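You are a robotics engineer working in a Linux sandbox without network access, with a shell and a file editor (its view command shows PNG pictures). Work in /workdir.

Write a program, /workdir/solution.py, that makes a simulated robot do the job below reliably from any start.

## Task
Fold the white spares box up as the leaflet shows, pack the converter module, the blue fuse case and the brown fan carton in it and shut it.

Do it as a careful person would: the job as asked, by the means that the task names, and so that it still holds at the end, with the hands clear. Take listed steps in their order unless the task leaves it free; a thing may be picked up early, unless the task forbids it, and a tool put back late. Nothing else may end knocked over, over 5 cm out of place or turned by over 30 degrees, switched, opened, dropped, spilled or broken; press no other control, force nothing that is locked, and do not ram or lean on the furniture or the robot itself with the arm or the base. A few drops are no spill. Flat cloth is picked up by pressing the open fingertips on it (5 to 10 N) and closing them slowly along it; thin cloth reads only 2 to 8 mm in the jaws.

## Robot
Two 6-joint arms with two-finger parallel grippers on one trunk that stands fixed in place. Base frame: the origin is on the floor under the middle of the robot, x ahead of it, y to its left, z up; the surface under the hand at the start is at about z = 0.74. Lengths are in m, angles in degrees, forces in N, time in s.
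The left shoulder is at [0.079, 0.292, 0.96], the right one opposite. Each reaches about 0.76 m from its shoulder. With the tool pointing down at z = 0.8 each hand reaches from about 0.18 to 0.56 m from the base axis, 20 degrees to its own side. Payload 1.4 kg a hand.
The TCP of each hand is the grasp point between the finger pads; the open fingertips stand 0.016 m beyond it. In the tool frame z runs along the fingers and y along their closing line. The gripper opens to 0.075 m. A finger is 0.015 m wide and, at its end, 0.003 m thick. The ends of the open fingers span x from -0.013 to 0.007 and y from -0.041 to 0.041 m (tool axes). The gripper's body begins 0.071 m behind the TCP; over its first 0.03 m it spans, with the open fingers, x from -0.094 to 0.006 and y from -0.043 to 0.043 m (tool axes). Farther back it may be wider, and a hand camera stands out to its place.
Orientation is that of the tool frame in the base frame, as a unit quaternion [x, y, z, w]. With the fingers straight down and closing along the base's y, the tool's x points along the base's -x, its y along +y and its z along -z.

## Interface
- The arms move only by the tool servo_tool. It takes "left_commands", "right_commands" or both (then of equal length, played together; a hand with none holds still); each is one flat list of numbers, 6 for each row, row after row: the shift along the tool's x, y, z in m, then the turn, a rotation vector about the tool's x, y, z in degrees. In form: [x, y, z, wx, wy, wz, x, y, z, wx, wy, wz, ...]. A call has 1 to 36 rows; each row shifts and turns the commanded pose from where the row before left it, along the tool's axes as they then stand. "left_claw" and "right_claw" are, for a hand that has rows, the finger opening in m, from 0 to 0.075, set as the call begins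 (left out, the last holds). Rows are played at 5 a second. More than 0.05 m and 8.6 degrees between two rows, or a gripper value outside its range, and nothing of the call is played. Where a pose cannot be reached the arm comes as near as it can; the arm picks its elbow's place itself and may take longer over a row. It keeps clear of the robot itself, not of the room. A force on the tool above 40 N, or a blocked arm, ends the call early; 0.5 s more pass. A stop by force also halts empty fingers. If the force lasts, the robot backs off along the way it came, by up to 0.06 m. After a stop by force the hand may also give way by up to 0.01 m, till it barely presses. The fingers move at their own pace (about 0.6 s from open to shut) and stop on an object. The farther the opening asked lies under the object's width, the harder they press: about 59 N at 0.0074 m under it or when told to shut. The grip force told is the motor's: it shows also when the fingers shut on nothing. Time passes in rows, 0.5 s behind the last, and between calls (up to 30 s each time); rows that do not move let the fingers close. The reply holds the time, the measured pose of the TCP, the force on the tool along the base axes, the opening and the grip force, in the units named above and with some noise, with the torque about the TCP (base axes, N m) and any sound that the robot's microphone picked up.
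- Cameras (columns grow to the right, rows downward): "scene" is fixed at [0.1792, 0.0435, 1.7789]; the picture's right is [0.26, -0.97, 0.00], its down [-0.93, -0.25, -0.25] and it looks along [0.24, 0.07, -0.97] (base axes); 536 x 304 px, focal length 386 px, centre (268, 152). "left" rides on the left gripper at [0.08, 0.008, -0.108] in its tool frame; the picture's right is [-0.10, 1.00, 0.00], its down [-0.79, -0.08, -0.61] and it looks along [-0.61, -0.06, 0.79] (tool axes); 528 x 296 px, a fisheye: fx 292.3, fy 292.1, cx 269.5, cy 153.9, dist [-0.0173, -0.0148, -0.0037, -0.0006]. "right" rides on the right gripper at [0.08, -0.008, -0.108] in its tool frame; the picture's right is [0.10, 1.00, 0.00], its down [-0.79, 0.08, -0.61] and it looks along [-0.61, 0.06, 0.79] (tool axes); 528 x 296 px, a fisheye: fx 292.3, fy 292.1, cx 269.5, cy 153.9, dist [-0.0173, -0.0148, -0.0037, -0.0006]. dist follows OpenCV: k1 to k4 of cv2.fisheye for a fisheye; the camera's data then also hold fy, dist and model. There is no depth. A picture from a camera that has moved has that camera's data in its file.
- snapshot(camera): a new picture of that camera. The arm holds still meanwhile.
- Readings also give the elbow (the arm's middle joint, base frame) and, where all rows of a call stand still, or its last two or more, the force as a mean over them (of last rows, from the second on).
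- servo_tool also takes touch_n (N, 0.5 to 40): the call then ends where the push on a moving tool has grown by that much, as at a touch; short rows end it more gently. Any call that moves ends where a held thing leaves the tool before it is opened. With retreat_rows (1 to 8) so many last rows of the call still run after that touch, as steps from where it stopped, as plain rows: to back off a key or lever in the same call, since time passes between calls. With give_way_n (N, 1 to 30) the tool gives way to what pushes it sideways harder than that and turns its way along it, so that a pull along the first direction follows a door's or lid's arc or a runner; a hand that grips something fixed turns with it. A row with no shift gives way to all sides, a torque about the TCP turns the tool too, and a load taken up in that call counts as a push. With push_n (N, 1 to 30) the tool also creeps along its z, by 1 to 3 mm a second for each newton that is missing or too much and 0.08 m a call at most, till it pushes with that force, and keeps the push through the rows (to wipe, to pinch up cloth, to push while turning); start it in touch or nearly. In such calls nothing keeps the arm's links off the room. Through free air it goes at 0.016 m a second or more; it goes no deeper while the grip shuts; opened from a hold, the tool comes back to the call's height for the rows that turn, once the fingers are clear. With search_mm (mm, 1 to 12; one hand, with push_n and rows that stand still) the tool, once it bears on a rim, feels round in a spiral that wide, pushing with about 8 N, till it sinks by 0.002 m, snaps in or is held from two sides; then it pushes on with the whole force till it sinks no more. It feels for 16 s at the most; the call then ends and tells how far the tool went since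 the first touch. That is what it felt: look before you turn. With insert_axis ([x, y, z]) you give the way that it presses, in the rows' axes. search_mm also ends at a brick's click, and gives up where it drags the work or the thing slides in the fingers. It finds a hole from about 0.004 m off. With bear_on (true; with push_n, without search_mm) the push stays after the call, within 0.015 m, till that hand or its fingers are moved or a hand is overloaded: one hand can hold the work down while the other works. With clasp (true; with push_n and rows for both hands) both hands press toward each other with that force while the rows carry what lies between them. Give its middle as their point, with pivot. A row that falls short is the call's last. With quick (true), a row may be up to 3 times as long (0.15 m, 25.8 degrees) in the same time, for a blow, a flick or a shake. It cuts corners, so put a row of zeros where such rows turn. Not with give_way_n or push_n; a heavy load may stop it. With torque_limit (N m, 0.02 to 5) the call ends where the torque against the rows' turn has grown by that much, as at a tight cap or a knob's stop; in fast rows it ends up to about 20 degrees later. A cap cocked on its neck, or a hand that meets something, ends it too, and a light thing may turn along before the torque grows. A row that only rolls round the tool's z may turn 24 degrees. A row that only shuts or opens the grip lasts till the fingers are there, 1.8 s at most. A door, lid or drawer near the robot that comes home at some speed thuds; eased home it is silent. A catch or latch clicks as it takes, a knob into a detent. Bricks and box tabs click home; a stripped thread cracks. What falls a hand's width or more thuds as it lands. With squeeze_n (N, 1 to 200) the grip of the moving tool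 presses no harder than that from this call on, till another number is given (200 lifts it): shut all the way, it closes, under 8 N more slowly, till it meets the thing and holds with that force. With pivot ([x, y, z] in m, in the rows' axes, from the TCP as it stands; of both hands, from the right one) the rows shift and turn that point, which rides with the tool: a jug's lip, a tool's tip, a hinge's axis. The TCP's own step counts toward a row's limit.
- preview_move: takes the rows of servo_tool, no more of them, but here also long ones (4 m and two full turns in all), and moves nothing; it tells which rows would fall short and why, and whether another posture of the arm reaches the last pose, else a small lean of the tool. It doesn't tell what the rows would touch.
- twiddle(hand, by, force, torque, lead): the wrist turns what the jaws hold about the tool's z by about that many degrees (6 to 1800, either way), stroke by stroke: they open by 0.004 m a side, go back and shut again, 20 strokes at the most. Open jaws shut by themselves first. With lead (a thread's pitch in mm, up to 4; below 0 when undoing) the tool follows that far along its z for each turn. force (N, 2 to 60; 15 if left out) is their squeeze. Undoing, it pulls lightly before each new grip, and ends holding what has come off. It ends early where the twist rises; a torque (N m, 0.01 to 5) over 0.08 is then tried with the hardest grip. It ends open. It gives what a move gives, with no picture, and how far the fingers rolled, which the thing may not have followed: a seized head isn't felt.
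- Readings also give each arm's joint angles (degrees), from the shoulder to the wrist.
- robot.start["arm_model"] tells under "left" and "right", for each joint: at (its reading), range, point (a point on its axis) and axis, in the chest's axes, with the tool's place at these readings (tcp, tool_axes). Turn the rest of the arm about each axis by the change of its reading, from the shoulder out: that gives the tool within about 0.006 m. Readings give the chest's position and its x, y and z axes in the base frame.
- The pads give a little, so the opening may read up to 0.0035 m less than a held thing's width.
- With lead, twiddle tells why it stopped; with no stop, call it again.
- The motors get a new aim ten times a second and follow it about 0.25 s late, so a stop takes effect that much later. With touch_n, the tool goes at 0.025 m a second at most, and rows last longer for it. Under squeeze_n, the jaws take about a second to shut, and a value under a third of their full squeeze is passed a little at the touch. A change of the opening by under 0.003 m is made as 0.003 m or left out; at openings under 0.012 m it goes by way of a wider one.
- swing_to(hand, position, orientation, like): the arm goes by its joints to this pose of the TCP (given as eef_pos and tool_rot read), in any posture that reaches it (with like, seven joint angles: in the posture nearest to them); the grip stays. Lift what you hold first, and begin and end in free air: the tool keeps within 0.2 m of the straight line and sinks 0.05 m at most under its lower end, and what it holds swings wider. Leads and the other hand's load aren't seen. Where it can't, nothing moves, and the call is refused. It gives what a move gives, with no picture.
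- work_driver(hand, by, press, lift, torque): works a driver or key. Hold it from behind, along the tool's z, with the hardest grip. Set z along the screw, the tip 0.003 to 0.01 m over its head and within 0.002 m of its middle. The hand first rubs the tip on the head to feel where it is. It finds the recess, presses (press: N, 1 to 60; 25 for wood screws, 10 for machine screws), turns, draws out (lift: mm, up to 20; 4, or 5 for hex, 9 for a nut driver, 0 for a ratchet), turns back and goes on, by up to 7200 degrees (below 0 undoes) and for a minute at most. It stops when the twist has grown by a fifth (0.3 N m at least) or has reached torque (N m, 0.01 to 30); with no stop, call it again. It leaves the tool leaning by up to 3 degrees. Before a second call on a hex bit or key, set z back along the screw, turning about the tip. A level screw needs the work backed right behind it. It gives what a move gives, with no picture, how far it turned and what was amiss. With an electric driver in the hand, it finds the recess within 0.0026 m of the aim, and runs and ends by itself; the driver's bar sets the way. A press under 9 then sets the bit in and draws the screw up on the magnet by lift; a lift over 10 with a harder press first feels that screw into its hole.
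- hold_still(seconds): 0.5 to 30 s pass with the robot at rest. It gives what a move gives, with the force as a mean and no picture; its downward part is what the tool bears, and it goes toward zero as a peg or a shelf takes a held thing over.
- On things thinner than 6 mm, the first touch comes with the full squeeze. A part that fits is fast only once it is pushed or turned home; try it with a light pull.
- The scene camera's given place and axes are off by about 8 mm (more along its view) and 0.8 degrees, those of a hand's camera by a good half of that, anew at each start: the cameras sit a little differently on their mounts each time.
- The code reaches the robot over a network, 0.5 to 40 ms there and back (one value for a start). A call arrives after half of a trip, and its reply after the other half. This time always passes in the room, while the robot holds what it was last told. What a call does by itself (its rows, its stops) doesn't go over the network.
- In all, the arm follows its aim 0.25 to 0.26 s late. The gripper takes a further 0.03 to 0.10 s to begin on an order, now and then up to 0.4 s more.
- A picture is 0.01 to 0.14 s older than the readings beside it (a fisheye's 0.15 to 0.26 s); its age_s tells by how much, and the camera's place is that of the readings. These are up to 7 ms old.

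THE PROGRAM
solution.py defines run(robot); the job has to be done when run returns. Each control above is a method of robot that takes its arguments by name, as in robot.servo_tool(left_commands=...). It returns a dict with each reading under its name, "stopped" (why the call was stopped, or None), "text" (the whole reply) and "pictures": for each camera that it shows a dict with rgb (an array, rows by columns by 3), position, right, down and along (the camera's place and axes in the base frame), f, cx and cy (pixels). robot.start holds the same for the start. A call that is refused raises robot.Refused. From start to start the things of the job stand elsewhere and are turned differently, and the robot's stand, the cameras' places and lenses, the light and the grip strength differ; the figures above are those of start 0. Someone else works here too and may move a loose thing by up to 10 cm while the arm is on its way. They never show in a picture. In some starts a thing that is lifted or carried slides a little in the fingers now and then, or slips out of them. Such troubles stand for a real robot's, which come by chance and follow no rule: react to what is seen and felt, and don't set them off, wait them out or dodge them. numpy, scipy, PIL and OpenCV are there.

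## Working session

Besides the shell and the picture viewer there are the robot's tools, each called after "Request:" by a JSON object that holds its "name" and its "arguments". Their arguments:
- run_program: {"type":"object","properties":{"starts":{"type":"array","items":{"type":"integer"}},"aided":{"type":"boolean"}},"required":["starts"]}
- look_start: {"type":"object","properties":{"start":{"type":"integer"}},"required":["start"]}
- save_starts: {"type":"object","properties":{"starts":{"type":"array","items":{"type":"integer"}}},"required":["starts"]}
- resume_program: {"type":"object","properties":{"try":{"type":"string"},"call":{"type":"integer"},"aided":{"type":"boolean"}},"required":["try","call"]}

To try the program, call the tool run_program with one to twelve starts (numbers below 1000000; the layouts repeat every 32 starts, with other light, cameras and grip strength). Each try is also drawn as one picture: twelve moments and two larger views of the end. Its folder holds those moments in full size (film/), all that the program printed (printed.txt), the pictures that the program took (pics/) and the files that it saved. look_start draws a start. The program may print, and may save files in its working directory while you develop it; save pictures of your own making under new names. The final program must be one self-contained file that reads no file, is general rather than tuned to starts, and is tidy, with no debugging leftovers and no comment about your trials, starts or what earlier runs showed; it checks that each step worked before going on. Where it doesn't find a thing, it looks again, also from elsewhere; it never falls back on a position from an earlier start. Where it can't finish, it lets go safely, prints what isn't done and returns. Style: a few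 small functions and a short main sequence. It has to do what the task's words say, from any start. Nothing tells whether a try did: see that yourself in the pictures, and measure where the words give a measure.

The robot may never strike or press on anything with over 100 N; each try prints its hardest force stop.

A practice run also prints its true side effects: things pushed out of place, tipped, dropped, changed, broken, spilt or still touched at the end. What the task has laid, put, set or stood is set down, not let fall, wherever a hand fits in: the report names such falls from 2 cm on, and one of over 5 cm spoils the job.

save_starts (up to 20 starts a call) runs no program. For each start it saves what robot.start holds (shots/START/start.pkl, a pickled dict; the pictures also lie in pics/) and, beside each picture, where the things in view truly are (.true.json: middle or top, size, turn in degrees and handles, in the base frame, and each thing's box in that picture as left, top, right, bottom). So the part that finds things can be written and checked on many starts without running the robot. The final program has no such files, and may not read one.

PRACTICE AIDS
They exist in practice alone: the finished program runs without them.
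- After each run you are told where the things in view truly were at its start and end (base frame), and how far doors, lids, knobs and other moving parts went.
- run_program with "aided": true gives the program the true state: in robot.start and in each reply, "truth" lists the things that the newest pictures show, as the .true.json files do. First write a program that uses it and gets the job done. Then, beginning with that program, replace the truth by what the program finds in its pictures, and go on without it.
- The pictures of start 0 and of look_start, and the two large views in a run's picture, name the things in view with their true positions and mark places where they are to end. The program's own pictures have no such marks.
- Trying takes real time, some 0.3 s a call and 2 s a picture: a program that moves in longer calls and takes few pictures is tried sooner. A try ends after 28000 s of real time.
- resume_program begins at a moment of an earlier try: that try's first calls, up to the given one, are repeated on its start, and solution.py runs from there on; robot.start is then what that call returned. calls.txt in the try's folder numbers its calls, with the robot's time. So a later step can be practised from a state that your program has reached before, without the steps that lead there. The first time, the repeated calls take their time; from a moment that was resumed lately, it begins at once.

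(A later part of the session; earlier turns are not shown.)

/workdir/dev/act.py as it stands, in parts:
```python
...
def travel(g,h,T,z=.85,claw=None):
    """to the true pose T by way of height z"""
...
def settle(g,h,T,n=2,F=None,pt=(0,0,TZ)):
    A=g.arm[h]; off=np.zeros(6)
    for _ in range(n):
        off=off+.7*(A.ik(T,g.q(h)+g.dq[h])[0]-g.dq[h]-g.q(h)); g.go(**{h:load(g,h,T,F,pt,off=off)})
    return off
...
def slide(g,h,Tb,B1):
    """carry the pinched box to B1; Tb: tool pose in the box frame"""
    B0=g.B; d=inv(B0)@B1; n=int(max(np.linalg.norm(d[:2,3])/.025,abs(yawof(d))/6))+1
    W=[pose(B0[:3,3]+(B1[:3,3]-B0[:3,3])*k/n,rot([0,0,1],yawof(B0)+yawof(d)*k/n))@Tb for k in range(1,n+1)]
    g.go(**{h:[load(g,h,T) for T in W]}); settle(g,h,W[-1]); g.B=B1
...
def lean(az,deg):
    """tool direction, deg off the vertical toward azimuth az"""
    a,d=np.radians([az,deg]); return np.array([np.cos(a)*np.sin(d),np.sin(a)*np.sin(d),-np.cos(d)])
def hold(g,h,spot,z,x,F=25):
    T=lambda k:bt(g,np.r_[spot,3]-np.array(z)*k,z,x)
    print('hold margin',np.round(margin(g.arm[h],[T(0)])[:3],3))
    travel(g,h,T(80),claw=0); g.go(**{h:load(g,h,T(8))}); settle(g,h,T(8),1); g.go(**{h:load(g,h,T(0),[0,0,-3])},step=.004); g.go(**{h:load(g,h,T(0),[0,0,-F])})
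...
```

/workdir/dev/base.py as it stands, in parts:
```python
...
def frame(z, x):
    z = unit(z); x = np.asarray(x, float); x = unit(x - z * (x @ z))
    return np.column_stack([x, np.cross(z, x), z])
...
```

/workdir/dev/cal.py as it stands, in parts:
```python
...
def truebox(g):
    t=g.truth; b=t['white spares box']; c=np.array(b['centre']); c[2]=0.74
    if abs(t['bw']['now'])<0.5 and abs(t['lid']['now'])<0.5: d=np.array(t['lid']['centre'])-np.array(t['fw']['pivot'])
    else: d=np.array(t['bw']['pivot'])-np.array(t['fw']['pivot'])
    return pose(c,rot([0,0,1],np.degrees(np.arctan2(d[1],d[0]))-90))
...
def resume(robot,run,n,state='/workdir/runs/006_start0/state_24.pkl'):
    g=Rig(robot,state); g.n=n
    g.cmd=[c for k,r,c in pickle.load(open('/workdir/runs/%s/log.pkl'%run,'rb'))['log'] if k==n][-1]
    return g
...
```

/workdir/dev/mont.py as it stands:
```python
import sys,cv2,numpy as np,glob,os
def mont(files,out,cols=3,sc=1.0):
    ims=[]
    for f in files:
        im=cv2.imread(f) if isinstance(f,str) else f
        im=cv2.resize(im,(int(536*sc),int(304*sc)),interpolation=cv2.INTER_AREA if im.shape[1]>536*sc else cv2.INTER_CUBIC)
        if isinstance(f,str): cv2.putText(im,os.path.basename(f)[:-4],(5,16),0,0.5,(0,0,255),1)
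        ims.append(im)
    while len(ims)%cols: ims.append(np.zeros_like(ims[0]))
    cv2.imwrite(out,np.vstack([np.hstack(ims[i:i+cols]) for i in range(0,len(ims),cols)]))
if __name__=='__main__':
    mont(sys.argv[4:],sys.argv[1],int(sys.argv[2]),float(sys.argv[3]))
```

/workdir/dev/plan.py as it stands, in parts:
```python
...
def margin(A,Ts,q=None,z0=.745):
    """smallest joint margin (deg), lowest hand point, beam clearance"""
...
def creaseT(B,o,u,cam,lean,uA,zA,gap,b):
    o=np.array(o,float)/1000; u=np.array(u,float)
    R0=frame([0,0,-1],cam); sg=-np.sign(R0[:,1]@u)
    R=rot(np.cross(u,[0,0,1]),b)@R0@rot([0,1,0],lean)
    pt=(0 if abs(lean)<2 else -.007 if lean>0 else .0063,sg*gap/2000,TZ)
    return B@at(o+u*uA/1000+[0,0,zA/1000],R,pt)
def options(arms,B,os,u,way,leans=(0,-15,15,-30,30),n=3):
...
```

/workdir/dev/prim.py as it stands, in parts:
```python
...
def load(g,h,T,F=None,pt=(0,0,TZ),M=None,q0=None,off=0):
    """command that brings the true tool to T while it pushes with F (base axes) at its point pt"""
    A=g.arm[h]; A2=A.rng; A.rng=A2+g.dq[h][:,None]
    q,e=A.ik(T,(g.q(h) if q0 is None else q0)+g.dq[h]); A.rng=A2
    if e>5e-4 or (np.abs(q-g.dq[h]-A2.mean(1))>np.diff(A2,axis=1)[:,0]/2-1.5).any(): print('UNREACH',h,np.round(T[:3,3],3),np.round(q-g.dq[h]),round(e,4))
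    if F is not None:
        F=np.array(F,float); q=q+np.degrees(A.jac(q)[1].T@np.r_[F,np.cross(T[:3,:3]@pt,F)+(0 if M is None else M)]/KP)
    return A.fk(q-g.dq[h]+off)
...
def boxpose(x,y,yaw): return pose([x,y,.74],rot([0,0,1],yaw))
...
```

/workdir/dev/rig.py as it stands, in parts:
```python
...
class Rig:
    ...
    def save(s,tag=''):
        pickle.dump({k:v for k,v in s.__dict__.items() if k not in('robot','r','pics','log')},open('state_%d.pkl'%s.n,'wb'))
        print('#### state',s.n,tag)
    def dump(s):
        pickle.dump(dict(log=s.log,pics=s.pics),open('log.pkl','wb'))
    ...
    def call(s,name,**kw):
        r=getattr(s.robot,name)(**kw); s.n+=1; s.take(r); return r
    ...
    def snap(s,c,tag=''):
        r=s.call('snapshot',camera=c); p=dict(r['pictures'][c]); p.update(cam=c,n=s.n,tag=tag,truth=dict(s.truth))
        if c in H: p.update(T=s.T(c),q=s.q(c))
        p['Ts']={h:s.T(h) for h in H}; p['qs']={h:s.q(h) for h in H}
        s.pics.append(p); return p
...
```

Request:
{"name": "resume_program", "arguments": {"try": "033_start0", "call": 314, "aided": true}}

```text
start 0: the program ran to its end; ended at 922 s after 84 calls; force stops 0; side effects: sp box front is still touched; sp box inner is still touched; picture: runs/034_start0/film.png
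truly, at the start (base frame, m): white spares box middle [0.415, 0.133, 0.741], turned -5.0 degrees; converter module middle [0.571, -0.081, 0.749], turned -130.0 degrees; white spares box inside top [0.415, 0.135, 0.743], turned -5.0 degrees; blue fuse case middle [0.406, -0.308, 0.749], turned -120.0 degrees; brown fan carton middle [0.434, -0.145, 0.749], turned 18.0 degrees; white spares box left side middle [0.287, 0.144, 0.741], turned to 0.0 degrees (shut 90.0, open 0.0); white spares box back wall middle [0.424, 0.241, 0.741], turned to -0.0 degrees (shut 90.0, open 0.0); white spares box left back ear middle [0.297, 0.251, 0.741], turned to 0.0 degrees (shut 90.0, open 0.0); white spares box front wall middle [0.406, 0.025, 0.741], turned to -0.0 degrees (shut 90.0, open 0.0); white spares box left front ear middle [0.278, 0.037, 0.741], turned to -0.0 degrees (shut 90.0, open 0.0); white spares box wall top middle [0.403, -0.005, 0.741], turned to -0.0 degrees (shut 90.0, open 0.0); white spares box right side middle [0.543, 0.122, 0.741], turned to 0.0 degrees (shut 90.0, open 0.0); white spares box lid middle [0.433, 0.344, 0.741], turned to 0.0 degrees (shut 90.0, open 0.0); white spares box left lid wing middle [0.317, 0.357, 0.741], turned to 0.0 degrees (shut 90.0, open 0.0); white spares box right back ear middle [0.552, 0.229, 0.741], turned to 0.0 degrees (shut 90.0, open 0.0); white spares box inner wall middle [0.4, -0.034, 0.741], turned to -0.0 degrees (shut 90.0, open 0.0)
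truly, at the end (base frame, m): white spares box middle [0.39, 0.318, 0.741], turned 2.0 degrees; converter module middle [0.571, -0.081, 0.749], turned -130.0 degrees; white spares box inside top [0.39, 0.32, 0.743], turned 2.0 degrees; blue fuse case middle [0.406, -0.308, 0.749], turned -120.0 degrees; brown fan carton middle [0.434, -0.145, 0.749], turned 18.0 degrees; white spares box inner wall middle [0.396, 0.175, 0.77], turned to 64.2 degrees (shut 90.0, open 0.0); white spares box wall top middle [0.395, 0.18, 0.743], turned to 21.4 degrees (shut 90.0, open 0.0); white spares box front wall middle [0.394, 0.21, 0.741], turned to -0.2 degrees (shut 90.0, open 0.0); white spares box left front ear middle [0.309, 0.229, 0.777], turned to 74.7 degrees (shut 90.0, open 0.0); white spares box left side middle [0.279, 0.314, 0.766], turned to 68.6 degrees (shut 90.0, open 0.0); white spares box right side middle [0.501, 0.322, 0.767], turned to 70.5 degrees (shut 90.0, open 0.0); white spares box left back ear middle [0.302, 0.401, 0.776], turned to 74.2 degrees (shut 90.0, open 0.0); white spares box right back ear middle [0.471, 0.409, 0.776], turned to 71.1 degrees (shut 90.0, open 0.0); white spares box back wall middle [0.386, 0.426, 0.742], turned to -0.0 degrees (shut 90.0, open 0.0); leaflet middle [0.716, 0.228, 0.873], turned -92.0 degrees; white spares box lid middle [0.383, 0.529, 0.741], turned to 0.0 degrees (shut 90.0, open 0.0)
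truly, parts that move: white spares box left side turns from 90 (shut) to 0 (open) degrees: 0 at the start, 0 to 91.7 on the way, 68.6 at the end; white spares box back wall turns from 90 (shut) to 0 (open) degrees: -0 at the start, -1.3 to 1.2 on the way, -0 at the end; white spares box left back ear turns from 90 (shut) to 0 (open) degrees: 0 at the start, 0 to 127 on the way, 74.2 at the end; white spares box front wall turns from 90 (shut) to 0 (open) degrees: -0 at the start, -3.9 to 0.9 on the way, -0.2 at the end; white spares box left front ear turns from 90 (shut) to 0 (open) degrees: -0 at the start, -0.7 to 127.3 on the way, 74.7 at the end; white spares box wall top turns from 90 (shut) to 0 (open) degrees: -0 at the start, -0.1 to 26 on the way, 21.4 at the end; white spares box right side turns from 90 (shut) to 0 (open) degrees: 0 at the start, 0 to 89.5 on the way, 70.5 at the end; white spares box lid turns from 90 (shut) to 0 (open) degrees: 0 at the start, -0.3 to 0.1 on the way, 0 at the end
hold margin [52.532  0.04   0.175]
efL margin [43.678  0.112  0.052]
[(0.0019, 90.3), (30, 28.3, 88.4, -0.09), (60, 58.6, 86.5, -0.07), (90, 89.0, 85.8, 0.01), (110, 108.9, 86.3, 0.0), (128, 127.0, 86.1, -0.02)]
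[339] max 127 | l tip[-75.5 -85.   85.5] F[ 2.1 -1.8 -0.5] g30.1  | box [-1.  1.] -0.2 t0 | sL=68.9 ebL=75.2 fw=-0.2 efL=75.6 sR=81.1 ebR=72.0 efR=74.5
#### state 344 
(25.0, 'left', (0, -134.5, 0), [-1, 0, 0], 0, 38, 38, 130, [6, 46, 107, 21, 40, 8])
#### state 348 
359 squeezed 0.9 7.1 67 top (27.7, 26.7, 54) rest 0.3
370 squeezed 0.7 2.4 65 top (2.6, 2.9, 0) rest 2.9
381 squeezed 3.0 16.1 68 top (55.4, 50.8, 47) rest 24.6
392 squeezed 24.7 17.1 63 top (75.4, 75.1, 42) rest 44.1
pinched 85.6
[398] done | l tip[   2.3 -111.    -2.1] F[-0.5  1.7 26.2] g18.2  | box [-1. -2.] -0.2 t0 | sL=68.6 ebL=74.2 fw=-0.2 efL=74.7 wt=21.4 sR=70.5 ebR=71.1 iw=64.2 efR=75.7
#### state 398
```

```bash
cd /workdir; cat >> dev/act.py <<'E'
class Wall(Crease):
    """way point: finger A's tip (inward, up), gap, tilt (+ = body inward), force (inward, down)"""
    def true(s,i,z,gap,b,*F): return creaseT(s.g.B,s.o*1000,s.u,s.cam,s.lean,-i,z,gap,b)
    def T(s,i,z,gap,b,Fi=0,Fd=0):
        g=s.g; sg=-np.sign(frame([0,0,-1],s.cam)[:,1]@s.u); pt=(0,sg*gap/2000,TZ); g.pt={s.h:pt}
        return load(g,s.h,s.true(i,z,gap,b),g.B[:3,:3]@(-s.u*Fi-[0,0,Fd]),pt,off=getattr(s,'off',0))
def ang(g,keys): return ' '.join('%s %.0f'%(k,g.truth[k]['now']) for k in keys.split())
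def brief(g,h,tag,keys):
    B=truebox(g); T=inv(B)@true(g,h)
    print(g.n,tag,np.round(app(T,g.pt[h])*1000).astype(int),'F',np.round(B[:3,:3].T@g.F(h)).astype(int),'g%.0f'%(g.r[h+'_finger_gap']*1000),ang(g,keys),'t',g.truth['white spares box']['tilt'],*[v for k,v in g.r.items() if 'sound' in k or 'hear' in k])
E
cat > solution.py <<'E'
import sys; sys.path.insert(0,'/workdir/dev')
from act import *
def run(robot):
    g=resume(robot,'034_start0',398)
    try: main(g)
    finally: g.dump()
K='fw wt iw sL sR efL efR'
def main(g):
    g.B=truebox(g); c=Wall(g,'left',(0,-134.5,0),(0,-1,0),(-1,0,0))
    c.go((18,3,18,0)); c.go((12,3,40,0),claw=40,still=2,squeeze_n=200); c.go((10,25,40,0)); g.B=truebox(g); c.go((-3,25,3,0),claw=0,still=4); g.B=truebox(g)
    slide(g,'left',inv(g.B)@c.true(-3,25,3,0),boxpose(.40,.15,0)); c.go((5,25,50,0),claw=50,still=2); c.go((5,90,50,0)); g.B=truebox(g)
    hold(g,'left',(-10,35),lean(-90,15),(-1,0,0),25); g.snap('scene'); g.B=truebox(g); print(ang(g,K)); g.save()
    c=Wall(g,'right',(-20,-81.5,0),(0,-1,0),(-1,0,0)); print(margin(g.arm['right'],[c.true(-50,30,50,-25),c.true(0,85,3,10),c.true(40,58,75,-15),c.true(10,14,10,0)])[:3])
    def P(a,p,F=0):
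        r=np.radians; return (-53*np.cos(r(a))-33*np.cos(r(p))-2*np.sin(r(p)),1.5+53*np.sin(r(a))+32*np.sin(r(p)),3,p-90,F*np.sin(r(a)),-F*np.cos(r(a)))
    travel(g,'right',c.true(-75,85,50,-25),claw=50); c.go((-52,38,50,-25)); c.off=settle(g,'right',c.true(-52,38,50,-25),1)
    c.go(P(0,65),claw=0,still=4); brief(g,'right','pinch',K)
    for a in(15,30,45,60,75,92):
        c.go(P(a-7,65+(a-7)*.38,4),P(a,65+a*.38,5)); brief(g,'right',a,K)
    g.call('hold_still',seconds=30); brief(g,'right','held',K); g.snap('right'); g.save()
E
```

```text
(no output)
```

Request:
{"name": "resume_program", "arguments": {"try": "034_start0", "call": 398, "aided": true}}

```text
start 0: the program ran to its end; ended at 984 s after 30 calls; force stops 0; side effects: sp box is still touched; sp box inner is still touched; picture: runs/035_start0/film.png
truly, at the start (base frame, m): white spares box middle [0.415, 0.133, 0.741], turned -5.0 degrees; converter module middle [0.571, -0.081, 0.749], turned -130.0 degrees; white spares box inside top [0.415, 0.135, 0.743], turned -5.0 degrees; blue fuse case middle [0.406, -0.308, 0.749], turned -120.0 degrees; brown fan carton middle [0.434, -0.145, 0.749], turned 18.0 degrees; white spares box left side middle [0.287, 0.144, 0.741], turned to 0.0 degrees (shut 90.0, open 0.0); white spares box back wall middle [0.424, 0.241, 0.741], turned to -0.0 degrees (shut 90.0, open 0.0); white spares box left back ear middle [0.297, 0.251, 0.741], turned to 0.0 degrees (shut 90.0, open 0.0); white spares box front wall middle [0.406, 0.025, 0.741], turned to -0.0 degrees (shut 90.0, open 0.0); white spares box left front ear middle [0.278, 0.037, 0.741], turned to -0.0 degrees (shut 90.0, open 0.0); white spares box wall top middle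 [0.403, -0.005, 0.741], turned to -0.0 degrees (shut 90.0, open 0.0); white spares box right side middle [0.543, 0.122, 0.741], turned to 0.0 degrees (shut 90.0, open 0.0); white spares box lid middle [0.433, 0.344, 0.741], turned to 0.0 degrees (shut 90.0, open 0.0); white spares box left lid wing middle [0.317, 0.357, 0.741], turned to 0.0 degrees (shut 90.0, open 0.0); white spares box right back ear middle [0.552, 0.229, 0.741], turned to 0.0 degrees (shut 90.0, open 0.0); white spares box inner wall middle [0.4, -0.034, 0.741], turned to -0.0 degrees (shut 90.0, open 0.0)
truly, at the end (base frame, m): white spares box middle [0.411, 0.173, 0.741], turned 0.0 degrees; converter module middle [0.571, -0.081, 0.749], turned -130.0 degrees; white spares box inside top [0.411, 0.174, 0.743], turned 0.0 degrees; blue fuse case middle [0.406, -0.308, 0.749], turned -120.0 degrees; brown fan carton middle [0.434, -0.145, 0.749], turned 18.0 degrees; white spares box inner wall middle [0.411, 0.06, 0.817], turned to 31.9 degrees (shut 90.0, open 0.0); white spares box wall top middle [0.411, 0.059, 0.788], turned to 9.4 degrees (shut 90.0, open 0.0); white spares box back wall middle [0.411, 0.281, 0.741], turned to 0.1 degrees (shut 90.0, open 0.0); white spares box front wall middle [0.411, 0.076, 0.763], turned to 54.9 degrees (shut 90.0, open 0.0); white spares box left front ear middle [0.326, 0.087, 0.777], turned to 75.5 degrees (shut 90.0, open 0.0); white spares box left back ear middle [0.325, 0.259, 0.777], turned to 74.0 degrees (shut 90.0, open 0.0); white spares box right back ear middle [0.495, 0.26, 0.776], turned to 70.9 degrees (shut 90.0, open 0.0); white spares box left side middle [0.299, 0.173, 0.766], turned to 66.8 degrees (shut 90.0, open 0.0);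 white spares box right front ear middle [0.495, 0.087, 0.776], turned to 75.8 degrees (shut 90.0, open 0.0); white spares box right side middle [0.522, 0.173, 0.767], turned to 70.5 degrees (shut 90.0, open 0.0); white spares box lid middle [0.411, 0.384, 0.742], turned to -0.1 degrees (shut 90.0, open 0.0)
truly, parts that move: white spares box left side turns from 90 (shut) to 0 (open) degrees: 0 at the start, 0 to 90.3 on the way, 66.8 at the end; white spares box back wall turns from 90 (shut) to 0 (open) degrees: -0 at the start, -0.4 to 0.5 on the way, 0.1 at the end; white spares box left back ear turns from 90 (shut) to 0 (open) degrees: 0 at the start, 0 to 75.3 on the way, 74 at the end; white spares box front wall turns from 90 (shut) to 0 (open) degrees: -0 at the start, -1.8 to 58 on the way, 54.9 at the end; white spares box left front ear turns from 90 (shut) to 0 (open) degrees: -0 at the start, -0.7 to 127.3 on the way, 75.5 at the end; white spares box wall top turns from 90 (shut) to 0 (open) degrees: -0 at the start, -0.1 to 26 on the way, 9.4 at the end; white spares box right side turns from 90 (shut) to 0 (open) degrees: 0 at the start, 0 to 83.9 on the way, 70.5 at the end; white spares box lid turns from 90 (shut) to 0 (open) degrees: 0 at the start, -0.1 to 0.1 on the way, -0.1 at the end
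hold margin [54.671  0.07   0.134]
fw 0 wt 10 iw 39 sL 68 sR 70 efL 74 efR 75
#### state 415 
(np.float64(-40.08343061454763), 0, 0)
420 pinch [ -20 -153   30] F [-2 -1  1] g2 fw 3 wt 13 iw 49 sL 68 sR 70 efL 74 efR 75 t 0
421 15 [ -20 -146   48] F [ 2 -2 -2] g2 fw 18 wt 13 iw 40 sL 68 sR 70 efL 74 efR 75 t 0
422 30 [ -21 -137   61] F [-5 -5 -3] g2 fw 32 wt 11 iw 33 sL 68 sR 70 efL 74 efR 75 t 0
423 45 [ -22 -125   73] F [-4 -7 -3] g2 fw 46 wt 9 iw 27 sL 68 sR 70 efL 74 efR 75 t 0
424 60 [ -19 -108   86] F [-6 -6 -5] g2 fw 58 wt 7 iw 24 sL 68 sR 70 efL 75 efR 76 t 0
UNREACH right [0.393 0.068 0.838] [47. 75. 14. 85. 91. 49.] 0.005
UNREACH right [0.393 0.076 0.84 ] [48. 68. 29. 78. 93. 51.] 0.019
425 75 [-13 -98  96] F [ -5 -13   3] g2 fw 58 wt 7 iw 26 sL 67 sR 70 efL 76 efR 76 t 0
UNREACH right [0.393 0.088 0.842] [49. 68. 30. 77. 96. 52.] 0.0305
UNREACH right [0.393 0.097 0.841] [51. 68. 30. 77. 97. 54.] 0.0398
426 92 [ -24 -108   77] F [ 9 -1  4] g2 fw 54 wt 9 iw 33 sL 67 sR 70 efL 76 efR 76 t 0
427 held [ -24 -108   77] F [ 5 -4  4] g2 fw 55 wt 9 iw 32 sL 67 sR 70 efL 76 efR 76 t 0
#### state 428
```

```bash
cd /workdir; cat > /tmp/s.py <<'E'
import sys; sys.path.insert(0,'/workdir/dev')
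from act import *
arms=pickle.load(open('/workdir/runs/028_start0/state_175.pkl','rb'))['arm']
W=[(52,38,50,-22),(25,80,3,-8),(0,88,75,-12),(-40,58,75,-12),(-10,14,10,0)]
for x in(.40,.44):
  for y in(.10,.15,.2,.25):
    print(x,y,[(yaw,[(int(r[0]),r[3][0],r[4],r[5]) for r in options(arms,boxpose(x,y,yaw),[(-15,-81.5,0)],(0,-1,0),W,leans=(0,-12,12,-24,24),n=99) if r[1]=='right'][:1]) for yaw in(-20,0,20,40)])
E
python3 /tmp/s.py
```

```text
0.4 0.1 [(-20, [(25, -1, 0, 36)]), (0, [(25, -1, 0, 30)]), (20, [(22, -1, -12, 41)]), (40, [(20, -1, -12, 23)])]
0.4 0.15 [(-20, [(25, -1, 0, 27)]), (0, [(22, -1, -12, 37)]), (20, [(22, -1, -12, 34)]), (40, [(20, -1, -24, 47)])]
0.4 0.2 [(-20, [(15, 1, 0, 15)]), (0, [(20, -1, -24, 41)]), (20, [(20, -1, -24, 48)]), (40, [(20, -1, -24, 37)])]
0.4 0.25 [(-20, []), (0, []), (20, []), (40, [])]
0.44 0.1 [(-20, [(25, -1, 0, 28)]), (0, [(22, -1, -12, 40)]), (20, [(22, -1, -12, 33)]), (40, [(20, -1, -24, 43)])]
0.44 0.15 [(-20, [(22, -1, -12, 27)]), (0, [(22, -1, -12, 28)]), (20, [(20, -1, -24, 51)]), (40, [(20, -1, -24, 32)])]
0.44 0.2 [(-20, [(14, 1, 24, 19)]), (0, [(20, -1, -24, 34)]), (20, [(20, -1, -24, 33)]), (40, [])]
0.44 0.25 [(-20, []), (0, []), (20, []), (40, [])]
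```

```bash
cd /workdir; cat > solution.py <<'E'
import sys; sys.path.insert(0,'/workdir/dev')
from act import *
def run(robot):
    g=resume(robot,'035_start0',415)
    try: main(g)
    finally: g.dump()
K='fw wt iw sL sR efL efR'
def main(g):
    g.B=truebox(g); h='right'
    c=Wall(g,h,(-10,-81.5,0),(0,-1,0),(-1,0,0),-20)
    def P(a,p,F=0):
        r=np.radians; return (-53*np.cos(r(a))-33*np.cos(r(p))-2*np.sin(r(p)),1.5+53*np.sin(r(a))+32*np.sin(r(p)),3,p-90,F*np.sin(r(a)),-F*np.cos(r(a)))
    travel(g,h,c.true(-75,85,50,-25),claw=50); c.go((-52,38,50,-25)); c.off=settle(g,h,c.true(-52,38,50,-25),1)
    c.go(P(0,65),claw=0,still=4); brief(g,h,'pinch',K)
    for a in(20,40,55,70):
        c.go(P(a-10,65+(a-10)*.4,3),P(a,65+a*.4,4)); brief(g,h,a,K)
    g.call('hold_still',seconds=30); c.go(P(50,75)); c.go((-25,80,50,-15),claw=50,still=2); c.go((-40,125,75,-15),claw=75); c.go((-100,125,75,-15),(-100,70,75,-15)); g.B=truebox(g); brief(g,h,'free',K); g.snap(h); g.save()
    for w in[(-50,76,75,-15,2,0),(-25,84,75,-15,4,0),(-2,88,75,-15,7,0),(15,86,75,-15,8,2),(28,76,75,-15,6,6),(37,60,75,-15,3,8)]:
        c.go(w); brief(g,h,w[:2],K)
    g.snap(h); g.save()
    for w in[(37,52,44,-15,0,9),(35,38,40,-12,0,9),(26,25,30,-8,0,6),(16,17,19,-4,0,4),(8,14,10,0,0,3)]:
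        c.go(w,claw=w[2]); brief(g,h,w[:2],K)
    c.go((8,14,10,0,0,3),claw=0,still=3); brief(g,h,'shut',K); g.snap(h); g.save()
E
```

```text
(no output)
```

Request:
{"name": "resume_program", "arguments": {"try": "035_start0", "call": 415, "aided": true}}

```text
start 0: the program ran to its end; ended at 1005 s after 29 calls; force stops 0; side effects: sp box is still touched; sp box front is still touched; sp box roll is still touched; sp box inner is still touched; picture: runs/036_start0/film.png
truly, at the start (base frame, m): white spares box middle [0.415, 0.133, 0.741], turned -5.0 degrees; converter module middle [0.571, -0.081, 0.749], turned -130.0 degrees; white spares box inside top [0.415, 0.135, 0.743], turned -5.0 degrees; blue fuse case middle [0.406, -0.308, 0.749], turned -120.0 degrees; brown fan carton middle [0.434, -0.145, 0.749], turned 18.0 degrees; white spares box left side middle [0.287, 0.144, 0.741], turned to 0.0 degrees (shut 90.0, open 0.0); white spares box back wall middle [0.424, 0.241, 0.741], turned to -0.0 degrees (shut 90.0, open 0.0); white spares box left back ear middle [0.297, 0.251, 0.741], turned to 0.0 degrees (shut 90.0, open 0.0); white spares box front wall middle [0.406, 0.025, 0.741], turned to -0.0 degrees (shut 90.0, open 0.0); white spares box left front ear middle [0.278, 0.037, 0.741], turned to -0.0 degrees (shut 90.0, open 0.0); white spares box wall top middle [0.403, -0.005, 0.741], turned to -0.0 degrees (shut 90.0, open 0.0); white spares box right side middle [0.543, 0.122, 0.741], turned to 0.0 degrees (shut 90.0, open 0.0); white spares box lid middle [0.433, 0.344, 0.741], turned to 0.0 degrees (shut 90.0, open 0.0); white spares box left lid wing middle [0.317, 0.357, 0.741], turned to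 0.0 degrees (shut 90.0, open 0.0); white spares box right back ear middle [0.552, 0.229, 0.741], turned to 0.0 degrees (shut 90.0, open 0.0); white spares box inner wall middle [0.4, -0.034, 0.741], turned to -0.0 degrees (shut 90.0, open 0.0)
truly, at the end (base frame, m): white spares box middle [0.413, 0.172, 0.741], turned 1.0 degrees; converter module middle [0.571, -0.081, 0.749], turned -130.0 degrees; white spares box inside top [0.413, 0.174, 0.743], turned 1.0 degrees; blue fuse case middle [0.406, -0.308, 0.749], turned -120.0 degrees; brown fan carton middle [0.434, -0.145, 0.749], turned 18.0 degrees; white spares box wall top middle [0.414, 0.09, 0.798], turned to 3.1 degrees (shut 90.0, open 0.0); white spares box inner wall middle [0.414, 0.092, 0.827], turned to 2.4 degrees (shut 90.0, open 0.0); white spares box front wall middle [0.414, 0.09, 0.768], turned to 88.9 degrees (shut 90.0, open 0.0); white spares box left front ear middle [0.328, 0.093, 0.778], turned to 89.1 degrees (shut 90.0, open 0.0); white spares box back wall middle [0.411, 0.281, 0.742], turned to 0.2 degrees (shut 90.0, open 0.0); white spares box left back ear middle [0.324, 0.258, 0.777], turned to 74.0 degrees (shut 90.0, open 0.0); white spares box right back ear middle [0.496, 0.261, 0.776], turned to 70.9 degrees (shut 90.0, open 0.0); white spares box left side middle [0.3, 0.171, 0.766], turned to 64.8 degrees (shut 90.0, open 0.0); white spares box right side middle [0.523, 0.174, 0.767], turned to 70.4 degrees (shut 90.0, open 0.0); white spares box lid middle [0.41, 0.384, 0.742], turned to -0.2 degrees (shut 90.0, open 0.0); white spares box left lid wing middle [0.292, 0.385, 0.742], turned to 0.2 degrees (shut 90.0, open 0.0)
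truly, parts that move: white spares box left side turns from 90 (shut) to 0 (open) degrees: 0 at the start, 0 to 68.6 on the way, 64.8 at the end; white spares box back wall turns from 90 (shut) to 0 (open) degrees: -0 at the start, -0 to 0.2 on the way, 0.2 at the end; white spares box left back ear turns from 90 (shut) to 0 (open) degrees: 0 at the start, 0 to 74 on the way, 74 at the end; white spares box front wall turns from 90 (shut) to 0 (open) degrees: -0 at the start, -0.2 to 88.9 on the way, 88.9 at the end; white spares box left front ear turns from 90 (shut) to 0 (open) degrees: -0 at the start, -0 to 89.1 on the way, 89.1 at the end; white spares box wall top turns from 90 (shut) to 0 (open) degrees: -0 at the start, -0 to 23.8 on the way, 3.1 at the end; white spares box right side turns from 90 (shut) to 0 (open) degrees: 0 at the start, 0 to 70.5 on the way, 70.4 at the end; white spares box lid turns from 90 (shut) to 0 (open) degrees: 0 at the start, -0.2 to 0 on the way, -0.2 at the end
420 pinch [  -3 -152   33] F [ 0 -1  0] g2 fw 2 wt 13 iw 50 sL 68 sR 70 efL 74 efR 75 t 0
421 20 [  -3 -144   52] F [-2 -4 -4] g2 fw 17 wt 13 iw 42 sL 68 sR 70 efL 74 efR 75 t 0
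422 40 [  -5 -131   69] F [-3 -6 -2] g2 fw 34 wt 12 iw 36 sL 68 sR 70 efL 74 efR 75 t 0
423 55 [  -7 -119   78] F [-3 -7 -3] g2 fw 46 wt 10 iw 31 sL 68 sR 70 efL 74 efR 75 t 0
424 70 [  -9 -104   85] F [ -6 -10  -2] g2 fw 61 wt 8 iw 25 sL 67 sR 70 efL 76 efR 78 t 0
429 free [  -2 -179   77] F [-1 -1  1] g75 fw 35 wt 7 iw 33 sL 67 sR 70 efL 76 efR 76 t 0
#### state 430 
431 (-50, 76) [  -3 -123   86] F [-2 -2  0] g75 fw 41 wt 12 iw 45 sL 67 sR 70 efL 76 efR 76 t 0
432 (-25, 84) [ -3 -89  97] F [-1 -4 -1] g75 fw 58 wt 14 iw 48 sL 67 sR 70 efL 76 efR 76 t 0
433 (-2, 88) [ -4 -46 118] F [-1 -1  0] g75 fw 44 wt 12 iw 45 sL 67 sR 70 efL 76 efR 76 t 0
434 (15, 86) [ -6 -28 114] F [-3 -5  0] g75 fw 48 wt 16 iw 57 sL 67 sR 70 efL 76 efR 76 t 0
435 (28, 76) [ -6 -34  85] F [1 0 4] g75 fw 28 wt 22 iw 82 sL 67 sR 70 efL 76 efR 76 t 0
436 (37, 60) [-12 -67  31] F [ 0 -4  0] g75 fw 2 wt 14 iw 67 sL 67 sR 70 efL 76 efR 76 t 0
#### state 437 
438 (37, 52) [-26 -91   5] F [-1 -2  0] g44 fw 16 wt 12 iw 53 sL 67 sR 70 efL 76 efR 76 t 0
439 (35, 38) [-27 -94   5] F [-1 -5  6] g40 fw 20 wt 12 iw 52 sL 67 sR 70 efL 76 efR 76 t 0
440 (26, 25) [ -27 -100   10] F [-4 -7  8] g32 fw 28 wt 17 iw 51 sL 67 sR 70 efL 76 efR 76 t 0
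441 (16, 17) [ -27 -103   21] F [-5 -8 11] g20 fw 44 wt 15 iw 45 sL 67 sR 70 efL 76 efR 76 t 0
442 (8, 14) [-27 -98  31] F [-6 -6 12] g12 fw 62 wt 15 iw 31 sL 66 sR 70 efL 76 efR 78 t 0
443 shut [-24 -79  37] F [-4 -2 12] g3 fw 89 wt 3 iw 2 sL 65 sR 70 efL 89 efR 89 t 0
#### state 444
```

```bash
cd /workdir; cat >> dev/act.py <<'E'
CAP=np.array([5,5,4,20,20,8.])
def follow(c,*way,ds=9,gain=.7,extra=0,cb=None):
    g=c.g; h=c.h; A=g.arm[h]; c.off=getattr(c,'off',0)+np.zeros(6)
    for w in way:
        w=np.array(w,float); w0=np.array(getattr(c,'w',w),float); n=max(1,int(np.ceil(np.abs((w-w0)[:4]*[1,1,.7,1.5]).max()/ds)))
        for k in list(range(1,n+1))+[n]*extra:
            v=w0+(w-w0)*k/n; kw={'claw':v[2] if v[2]>3.1 else 0} if abs(w[2]-w0[2])>1 else {}
            c.go(v,**kw)
            c.off=np.clip(c.off+gain*(A.ik(c.true(*v),g.q(h)+g.dq[h])[0]-g.dq[h]-g.q(h)),-CAP,CAP)
        c.w=w
        if cb: cb(w)
E
cat > solution.py <<'E'
import sys; sys.path.insert(0,'/workdir/dev')
from act import *
def run(robot):
    g=resume(robot,'036_start0',430)
    try: main(g)
    finally: g.dump()
K='fw wt iw sL sR efL efR'
def main(g):
    g.B=truebox(g); h='right'
    c=Wall(g,h,(-10,-81.5,0),(0,-1,0),(-1,0,0),-20); cb=lambda w:brief(g,h,w[:2],K)
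    follow(c,(-80,56,75,-18),(-52,56,75,-18),(-20,68,75,-18),(5,74,75,-18),(20,68,75,-18),(30,54,75,-20),cb=cb)
    g.snap(h); g.save()
    follow(c,(32,50,37,-20),(32,38,36,-18),(24,26,28,-12),(14,17,17,-6),(7,14,10,0),cb=cb)
    c.go((7,14,10,0),claw=0,still=3); brief(g,h,'shut',K); g.snap(h); g.save()
E
```

```text
(no output)
```

Request:
{"name": "resume_program", "arguments": {"try": "036_start0", "call": 430, "aided": true}}

```text
start 0: the program ran to its end; ended at 1010 s after 29 calls; force stops 0; side effects: sp box is still touched; sp box inner is still touched; picture: runs/037_start0/film.png
truly, at the start (base frame, m): white spares box middle [0.415, 0.133, 0.741], turned -5.0 degrees; converter module middle [0.571, -0.081, 0.749], turned -130.0 degrees; white spares box inside top [0.415, 0.135, 0.743], turned -5.0 degrees; blue fuse case middle [0.406, -0.308, 0.749], turned -120.0 degrees; brown fan carton middle [0.434, -0.145, 0.749], turned 18.0 degrees; white spares box left side middle [0.287, 0.144, 0.741], turned to 0.0 degrees (shut 90.0, open 0.0); white spares box back wall middle [0.424, 0.241, 0.741], turned to -0.0 degrees (shut 90.0, open 0.0); white spares box left back ear middle [0.297, 0.251, 0.741], turned to 0.0 degrees (shut 90.0, open 0.0); white spares box front wall middle [0.406, 0.025, 0.741], turned to -0.0 degrees (shut 90.0, open 0.0); white spares box left front ear middle [0.278, 0.037, 0.741], turned to -0.0 degrees (shut 90.0, open 0.0); white spares box wall top middle [0.403, -0.005, 0.741], turned to -0.0 degrees (shut 90.0, open 0.0); white spares box right side middle [0.543, 0.122, 0.741], turned to 0.0 degrees (shut 90.0, open 0.0); white spares box lid middle [0.433, 0.344, 0.741],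 turned to 0.0 degrees (shut 90.0, open 0.0); white spares box left lid wing middle [0.317, 0.357, 0.741], turned to 0.0 degrees (shut 90.0, open 0.0); white spares box right back ear middle [0.552, 0.229, 0.741], turned to 0.0 degrees (shut 90.0, open 0.0); white spares box inner wall middle [0.4, -0.034, 0.741], turned to -0.0 degrees (shut 90.0, open 0.0)
truly, at the end (base frame, m): white spares box middle [0.413, 0.173, 0.741], turned 1.0 degrees; converter module middle [0.571, -0.081, 0.749], turned -130.0 degrees; white spares box inside top [0.413, 0.174, 0.743], turned 1.0 degrees; blue fuse case middle [0.406, -0.308, 0.749], turned -120.0 degrees; brown fan carton middle [0.434, -0.145, 0.749], turned 18.0 degrees; white spares box wall top middle [0.414, 0.114, 0.793], turned to 30.1 degrees (shut 90.0, open 0.0); white spares box inner wall middle [0.413, 0.142, 0.791], turned to 45.4 degrees (shut 90.0, open 0.0); white spares box front wall middle [0.414, 0.101, 0.766], turned to 112.2 degrees (shut 90.0, open 0.0); white spares box back wall middle [0.411, 0.281, 0.741], turned to 0.1 degrees (shut 90.0, open 0.0); white spares box left back ear middle [0.321, 0.258, 0.779], turned to 74.0 degrees (shut 90.0, open 0.0); white spares box left front ear middle [0.31, 0.119, 0.771], turned to 154.0 degrees (shut 90.0, open 0.0); white spares box right back ear middle [0.502, 0.262, 0.778], turned to 70.9 degrees (shut 90.0, open 0.0); white spares box left side middle [0.298, 0.171, 0.764], turned to 59.7 degrees (shut 90.0, open 0.0); white spares box right front ear middle [0.517, 0.122, 0.771], turned to 154.3 degrees (shut 90.0, open 0.0); white spares box right side middle [0.528, 0.174, 0.765], turned to 60.0 degrees (shut 90.0, open 0.0); white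 spares box lid middle [0.41, 0.384, 0.742], turned to -0.1 degrees (shut 90.0, open 0.0)
truly, parts that move: white spares box left side turns from 90 (shut) to 0 (open) degrees: 0 at the start, 0 to 72 on the way, 59.7 at the end; white spares box back wall turns from 90 (shut) to 0 (open) degrees: -0 at the start, -0 to 0.1 on the way, 0.1 at the end; white spares box left back ear turns from 90 (shut) to 0 (open) degrees: 0 at the start, 0 to 74 on the way, 74 at the end; white spares box front wall turns from 90 (shut) to 0 (open) degrees: -0 at the start, -0 to 112.2 on the way, 112.2 at the end; white spares box left front ear turns from 90 (shut) to 0 (open) degrees: -0 at the start, -0 to 154 on the way, 154 at the end; white spares box wall top turns from 90 (shut) to 0 (open) degrees: -0 at the start, -0 to 30.1 on the way, 30.1 at the end; white spares box right side turns from 90 (shut) to 0 (open) degrees: 0 at the start, 0 to 72.2 on the way, 60 at the end; white spares box lid turns from 90 (shut) to 0 (open) degrees: 0 at the start, -0.1 to 0 on the way, -0.1 at the end
431 [-80.  56.] [  -1 -164   62] F [1 0 1] g75 fw 35 wt 7 iw 33 sL 67 sR 70 efL 76 efR 76 t 0
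435 [-52.  56.] [  -4 -136   57] F [-1 -2 -1] g75 fw 35 wt 10 iw 38 sL 67 sR 70 efL 76 efR 76 t 0
439 [-20.  68.] [  -4 -103   70] F [-2 -3  2] g75 fw 57 wt 15 iw 52 sL 67 sR 70 efL 76 efR 76 t 0
442 [ 5. 74.] [ -5 -79  73] F [-2 -4  1] g75 fw 76 wt 16 iw 52 sL 65 sR 70 efL 83 efR 84 t 0
444 [20. 68.] [ -5 -61  71] F [-1 -3  2] g75 fw 90 wt 14 iw 48 sL 66 sR 71 efL 103 efR 99 t 0
446 [30. 54.] [ -5 -50  65] F [-1 -3  7] g75 fw 99 wt 16 iw 48 sL 69 sR 71 efL 119 efR 125 t 0
#### state 447 
450 [32. 50.] [ -4 -48  61] F [-4 -8 11] g37 fw 100 wt 19 iw 50 sL 71 sR 70 efL 124 efR 126 t 0
452 [32. 38.] [ -5 -48  58] F [-10 -14  21] g37 fw 100 wt 20 iw 50 sL 72 sR 70 efL 126 efR 128 t 0
454 [24. 26.] [ -5 -49  56] F [ -9 -12  24] g27 fw 100 wt 22 iw 50 sL 72 sR 71 efL 128 efR 129 t 0
456 [14. 17.] [  0 -54  54] F [-10  -9  26] g18 fw 101 wt 22 iw 51 sL 71 sR 71 efL 135 efR 136 t 0
457 [ 7. 14.] [  3 -54  51] F [-11  -6  25] g10 fw 108 wt 26 iw 46 sL 65 sR 66 efL 152 efR 154 t 0
458 shut [  4 -54  48] F [-10  -3  24] g0 fw 112 wt 30 iw 45 sL 60 sR 60 efL 154 efR 154 t 0
#### state 459
```

```bash
cd /workdir
for r in 024 025; do echo $r; python3 - <<E
import pickle,numpy as np
L=pickle.load(open('runs/${r}_start0/log.pkl','rb'))['log']
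for n,r,c in L[-34:]:
    t={x['name'][17:]:x for x in r.get('truth') or []}
    if 'left_force' in r and 'right side' in t and t['right side']['now']>85: print(n,t['right side']['now'],[ (k[:12],v['now']) for k,v in t.items() if 'now' in v and abs(v['now'])>1.5 and k!='right side'],t['']['tilt'] if '' in t else '',r['left_force'],r['left_ft_torque'],r['left_finger_gap'],np.round(r['left_joint angles']).astype(int)[[0,1,3,4,5,6]],np.round(r['left_eef_pos'],3))
E
done | cut -c1-230
```

```text
024
112 94.5 [] 0 [1.0, -0.6, 7.5] [0.06, 0.19, 0.04] 0.0022 [ 23  39 106  28  91 -77] [0.442 0.188 0.76 ]
113 89.7 [] 0 [-1.7, 0.6, 0.2] [0.01, 0.02, 0.01] 0.0022 [ 22  42 100  36  90 -78] [0.441 0.19  0.76 ]
116 94.4 [] 0 [1.5, -0.9, 7.0] [0.04, 0.18, 0.06] 0.0022 [ 23  38 108  27  91 -77] [0.437 0.189 0.761]
117 94.5 [] 0 [1.3, -1.4, 7.6] [0.05, 0.22, 0.05] 0.0022 [ 23  38 108  27  91 -77] [0.437 0.19  0.761]
118 94.5 [] 0 [-0.2, -0.3, 7.0] [0.0, 0.13, 0.05] 0.0022 [ 23  38 108  27  91 -77] [0.437 0.19  0.761]
119 94.5 [] 0 [-0.3, 0.3, 7.0] [0.04, 0.14, 0.06] 0.0022 [ 23  38 108  27  91 -77] [0.437 0.19  0.761]
120 94.4 [] 0 [0.6, -1.1, 6.7] [0.01, 0.14, 0.02] 0.0022 [ 23  38 108  27  91 -77] [0.437 0.19  0.761]
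121 89.8 [] 0 [-2.2, 0.8, 1.0] [0.05, 0.03, 0.0] 0.0022 [ 22  41 102  35  90 -78] [0.438 0.191 0.76 ]
124 94.2 [] 0 [0.9, -1.6, 8.9] [0.07, 0.16, 0.06] 0.0022 [ 23  38 109  27  91 -78] [0.434 0.192 0.76 ]
125 90.3 [] 0 [-3.4, 0.9, 4.5] [-0.23, 0.07, 0.0] 0.0022 [ 22  40 103  34  90 -78] [0.435 0.193 0.76 ]
127 89.4 [] 0 [2.2, -1.1, 6.0] [0.0, 0.16, 0.07] 0.0022 [ 22  40 104  34  90 -79] [0.432 0.194 0.76 ]
128 114.3 [] 0 [4.5, -3.3, 10.2] [0.34, 1.5, 0.36] 0.0026 [ 26  28 138 -15  98 -77] [0.419 0.196 0.764]
129 89.3 [] 0 [-1.4, 2.0, 3.2] [-0.14, 0.07, -0.02] 0.0022 [ 22  39 105  34  90 -79] [0.428 0.196 0.761]
132 129.5 [] 0 [0.1, -6.2, 19.2] [0.57, 2.98, 0.9] 0.0058 [ 30  37 154 -59 105 -78] [0.407 0.2   0.763]
133 90.3 [] 0 [-1.0, 1.2, 3.8] [-0.15, 0.02, -0.06] 0.0022 [ 22  39 106  33  91 -80] [0.429 0.199 0.762]
136 129.5 [] 0 [-1.4, -7.5, 21.1] [0.88, 2.94, 1.34] 0.0058 [ 28  37 154 -59 103 -80] [0.408 0.204 0.762]
137 133.9 [] 0 [-1.0, -5.5, 16.0] [0.49, 1.51, 0.69] 0.0029 [ 28  37 155 -61 103 -80] [0.407 0.205 0.762]
138 91.4 [] 0 [-2.6, 0.0, 3.7] [0.1, -0.05, -0.1] 0.0022 [ 22  38 106  32  91 -82] [0.434 0.203 0.763]
140 90.4 [] 0 [-1.0, -0.9, 5.9] [0.02, 0.01, -0.01] 0.0051 [ 21  40 104  34  90 -83] [0.434 0.205 0.76 ]
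141 116.9 [] 0 [-0.5, -0.3, 8.2] [-0.13, 1.17, 0.02] 0.0026 [ 25  28 140 -20  98 -81] [0.425 0.205 0.765]
142 90.7 [] 0 [-2.2, -1.3, 3.1] [0.31, -0.11, 0.02] 0.0022 [ 21  39 106  32  91 -84] [0.433 0.205 0.761]
025
102 88.5 [] 0 [0.4, -0.6, 7.0] [0.01, 0.23, -0.05] 0.0022 [ 22  45  95  39  90 -77] [0.452 0.184 0.759]
106 89.5 [] 0 [1.3, -0.7, -0.2] [0.07, 0.13, -0.01] 0.0022 [ 23  38 106  33  91 -76] [0.428 0.193 0.764]
107 96.9 [] 0 [3.3, -0.1, 1.4] [0.15, 0.36, 0.03] 0.0022 [ 24  32 119  18  94 -75] [0.415 0.196 0.766]
108 105.7 [] 0 [2.7, -1.7, 4.6] [0.2, 0.74, 0.13] 0.0026 [ 26  27 131   1  97 -74] [0.406 0.198 0.764]
109 114.4 [] 0 [-1.2, -3.1, 12.6] [0.34, 1.72, 0.42] 0.0026 [ 28  26 141 -16 101 -74] [0.402 0.199 0.764]
110 123.3 [] 0 [-1.9, -2.8, 20.1] [0.33, 2.7, 0.59] 0.0038 [ 30  29 150 -38 106 -74] [0.398 0.2   0.764]
111 131.5 [] 0 [-7.8, -0.8, 20.0] [0.0, 2.61, 0.27] 0.007 [ 33  40 156 -67 111 -76] [0.396 0.2   0.764]
112 131.9 [] 0 [-6.4, -2.3, 18.6] [0.15, 2.52, 0.54] 0.0067 [ 33  40 156 -66 111 -76] [0.396 0.2   0.764]
113 132.4 [] 0 [-5.3, -3.3, 18.7] [0.2, 2.42, 0.61] 0.0064 [ 33  40 156 -66 111 -76] [0.396 0.2   0.764]
114 133.0 [] 0 [-6.4, -1.9, 17.6] [0.25, 2.25, 0.59] 0.0061 [ 33  40 156 -66 111 -76] [0.396 0.2   0.764]
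115 134.7 [] 0 [-5.6, 0.1, 15.6] [-0.06, 1.81, 0.09] 0.0045 [ 33  40 156 -67 111 -76] [0.396 0.2   0.763]
116 136.1 [('right front ', -3.1), ('right back e', -3.1)] 0 [-4.4, -1.3, 16.2] [0.07, 1.82, 0.25] 0.0035 [ 33  40 156 -66 110 -76] [0.396 0.2   0.763]
118 134.1 [] 0 [-1.2, -0.5, 5.3] [0.13, 1.37, 0.41] 0.0029 [ 32  37 155 -60 110 -76] [0.399 0.201 0.766]
```

```bash
cd /workdir; ls runs/025_start0 runs/025_start0/film runs/025_start0/pics runs/024_start0/film; sed -n 105,120p runs/025_start0/calls.txt; cat runs/025_start0/printed.txt | tail -22 | cut -c1-200
```

```text
runs/024_start0/film:
00_31s.png
01_47s.png
02_57s.png
03_76s.png
04_88s.png
05_107s.png
06_119s.png
07_141s.png
08_185s.png
09_282s.png
10_331s.png
11_409s.png

runs/025_start0:
calls.txt
film
film.png
log.pkl
pics
printed.txt
solution.py
state_119.pkl

runs/025_start0/film:
00_135s.png
01_143s.png
02_143s.png
03_151s.png
04_151s.png
05_160s.png
06_160s.png
07_176s.png
08_176s.png
09_187s.png
10_187s.png
11_190s.png

runs/025_start0/pics:
148_left.json
148_left.png
105 147.1 s servo_tool
106 148.0 s servo_tool
107 149.2 s servo_tool
108 150.3 s servo_tool
109 151.4 s servo_tool
110 153.0 s servo_tool
111 154.4 s servo_tool
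112 156.9 s hold_still
113 160.4 s hold_still
114 165.9 s hold_still
115 176.4 s hold_still
116 187.0 s hold_still
117 187.0 s snapshot
118 187.9 s servo_tool
119 190.4 s servo_tool
5 89.5 [ 1.3 -0.7 -0.2] [0.07, 0.13, -0.01] 2.2 1 fw=0.2 efL=0.3 sR=89.5 ebR=0.3
15 96.9 [ 3.3 -0.1  1.4] [0.15, 0.36, 0.03] 2.2 1 fw=0.2 efL=0.3 sR=96.9 ebR=0.3
25 105.7 [ 2.7 -1.7  4.6] [0.2, 0.74, 0.13] 2.6 0 fw=0.2 efL=0.2 sR=105.7 ebR=0.3
35 114.4 [-1.2 -3.1 12.6] [0.34, 1.72, 0.42] 2.6 0 fw=0.2 efL=0.2 sR=114.4 ebR=0.3
45 123.3 [-1.9 -2.8 20.1] [0.33, 2.7, 0.59] 3.8 0 fw=0.2 efL=0.2 sR=123.3 ebR=0.3
55 131.5 [-7.8 -0.8 20. ] [0.0, 2.61, 0.27] 7.0 0 efL=0.2 sR=131.5 ebR=0.2
2 131.9 [0.15, 2.52, 0.54]
3 132.4 [0.2, 2.42, 0.61]
5 133.0 [0.25, 2.25, 0.59]
10 134.7 [-0.06, 1.81, 0.09]
10 136.1 [0.07, 1.82, 0.25]
STOP stopped in row 2 (left hand): the force on the tool passed its limit at 40 N (the readings []
78.6
#### state 119 
```

```bash
cd /workdir; cat runs/025_start0/solution.py | tail -22; python3 dev/mont.py v/m.png 2 1.5 runs/025_start0/film/07_176s.png runs/025_start0/pics/148_left.png
```

```text
import sys; sys.path.insert(0,'/workdir/dev')
from prim import *
def run(robot):
    g=Rig(robot,'/workdir/runs/023_start0/state_101.pkl')
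    try: main(g)
    finally: g.dump()
def main(g):
    g.B=truebox(g)
    c=Crease(g,'left',[101.5,0,0],[1,0,0],[0,1,0]); a=lambda: g.truth['sR']['now']
    c.go((-2,3,3,0,8),claw=0,squeeze_n=40,still=4)
    c.go((-2,3,3,0,0),claw=14,still=2); c.go((-7,22,14,0,0),still=1); g.B=truebox(g)
    c.go((-1.5,22,3,0,0),claw=0,still=4)
    for b in (5,15,25,35,45,55):
        r=np.radians(b); c.go((-20.5*np.sin(r)-1.5*np.cos(r),1.5+20.5*np.cos(r)-1.5*np.sin(r),3,b,6),still=1)
        print(b,a(),np.round(g.F('left'),1),g.r['left_ft_torque'],c.gap(),g.truth['white spares box']['tilt'],g.angles())
    for t in (2,3,5,10,10):
        g.call('hold_still',seconds=t); print(t,a(),g.r['left_ft_torque'])
    g.snap('left')
    c.go((-1.5,22,3,0,0)); c.go((-3,22,60,0,0),claw=60,still=3,squeeze_n=200); print(a()); g.save()
```

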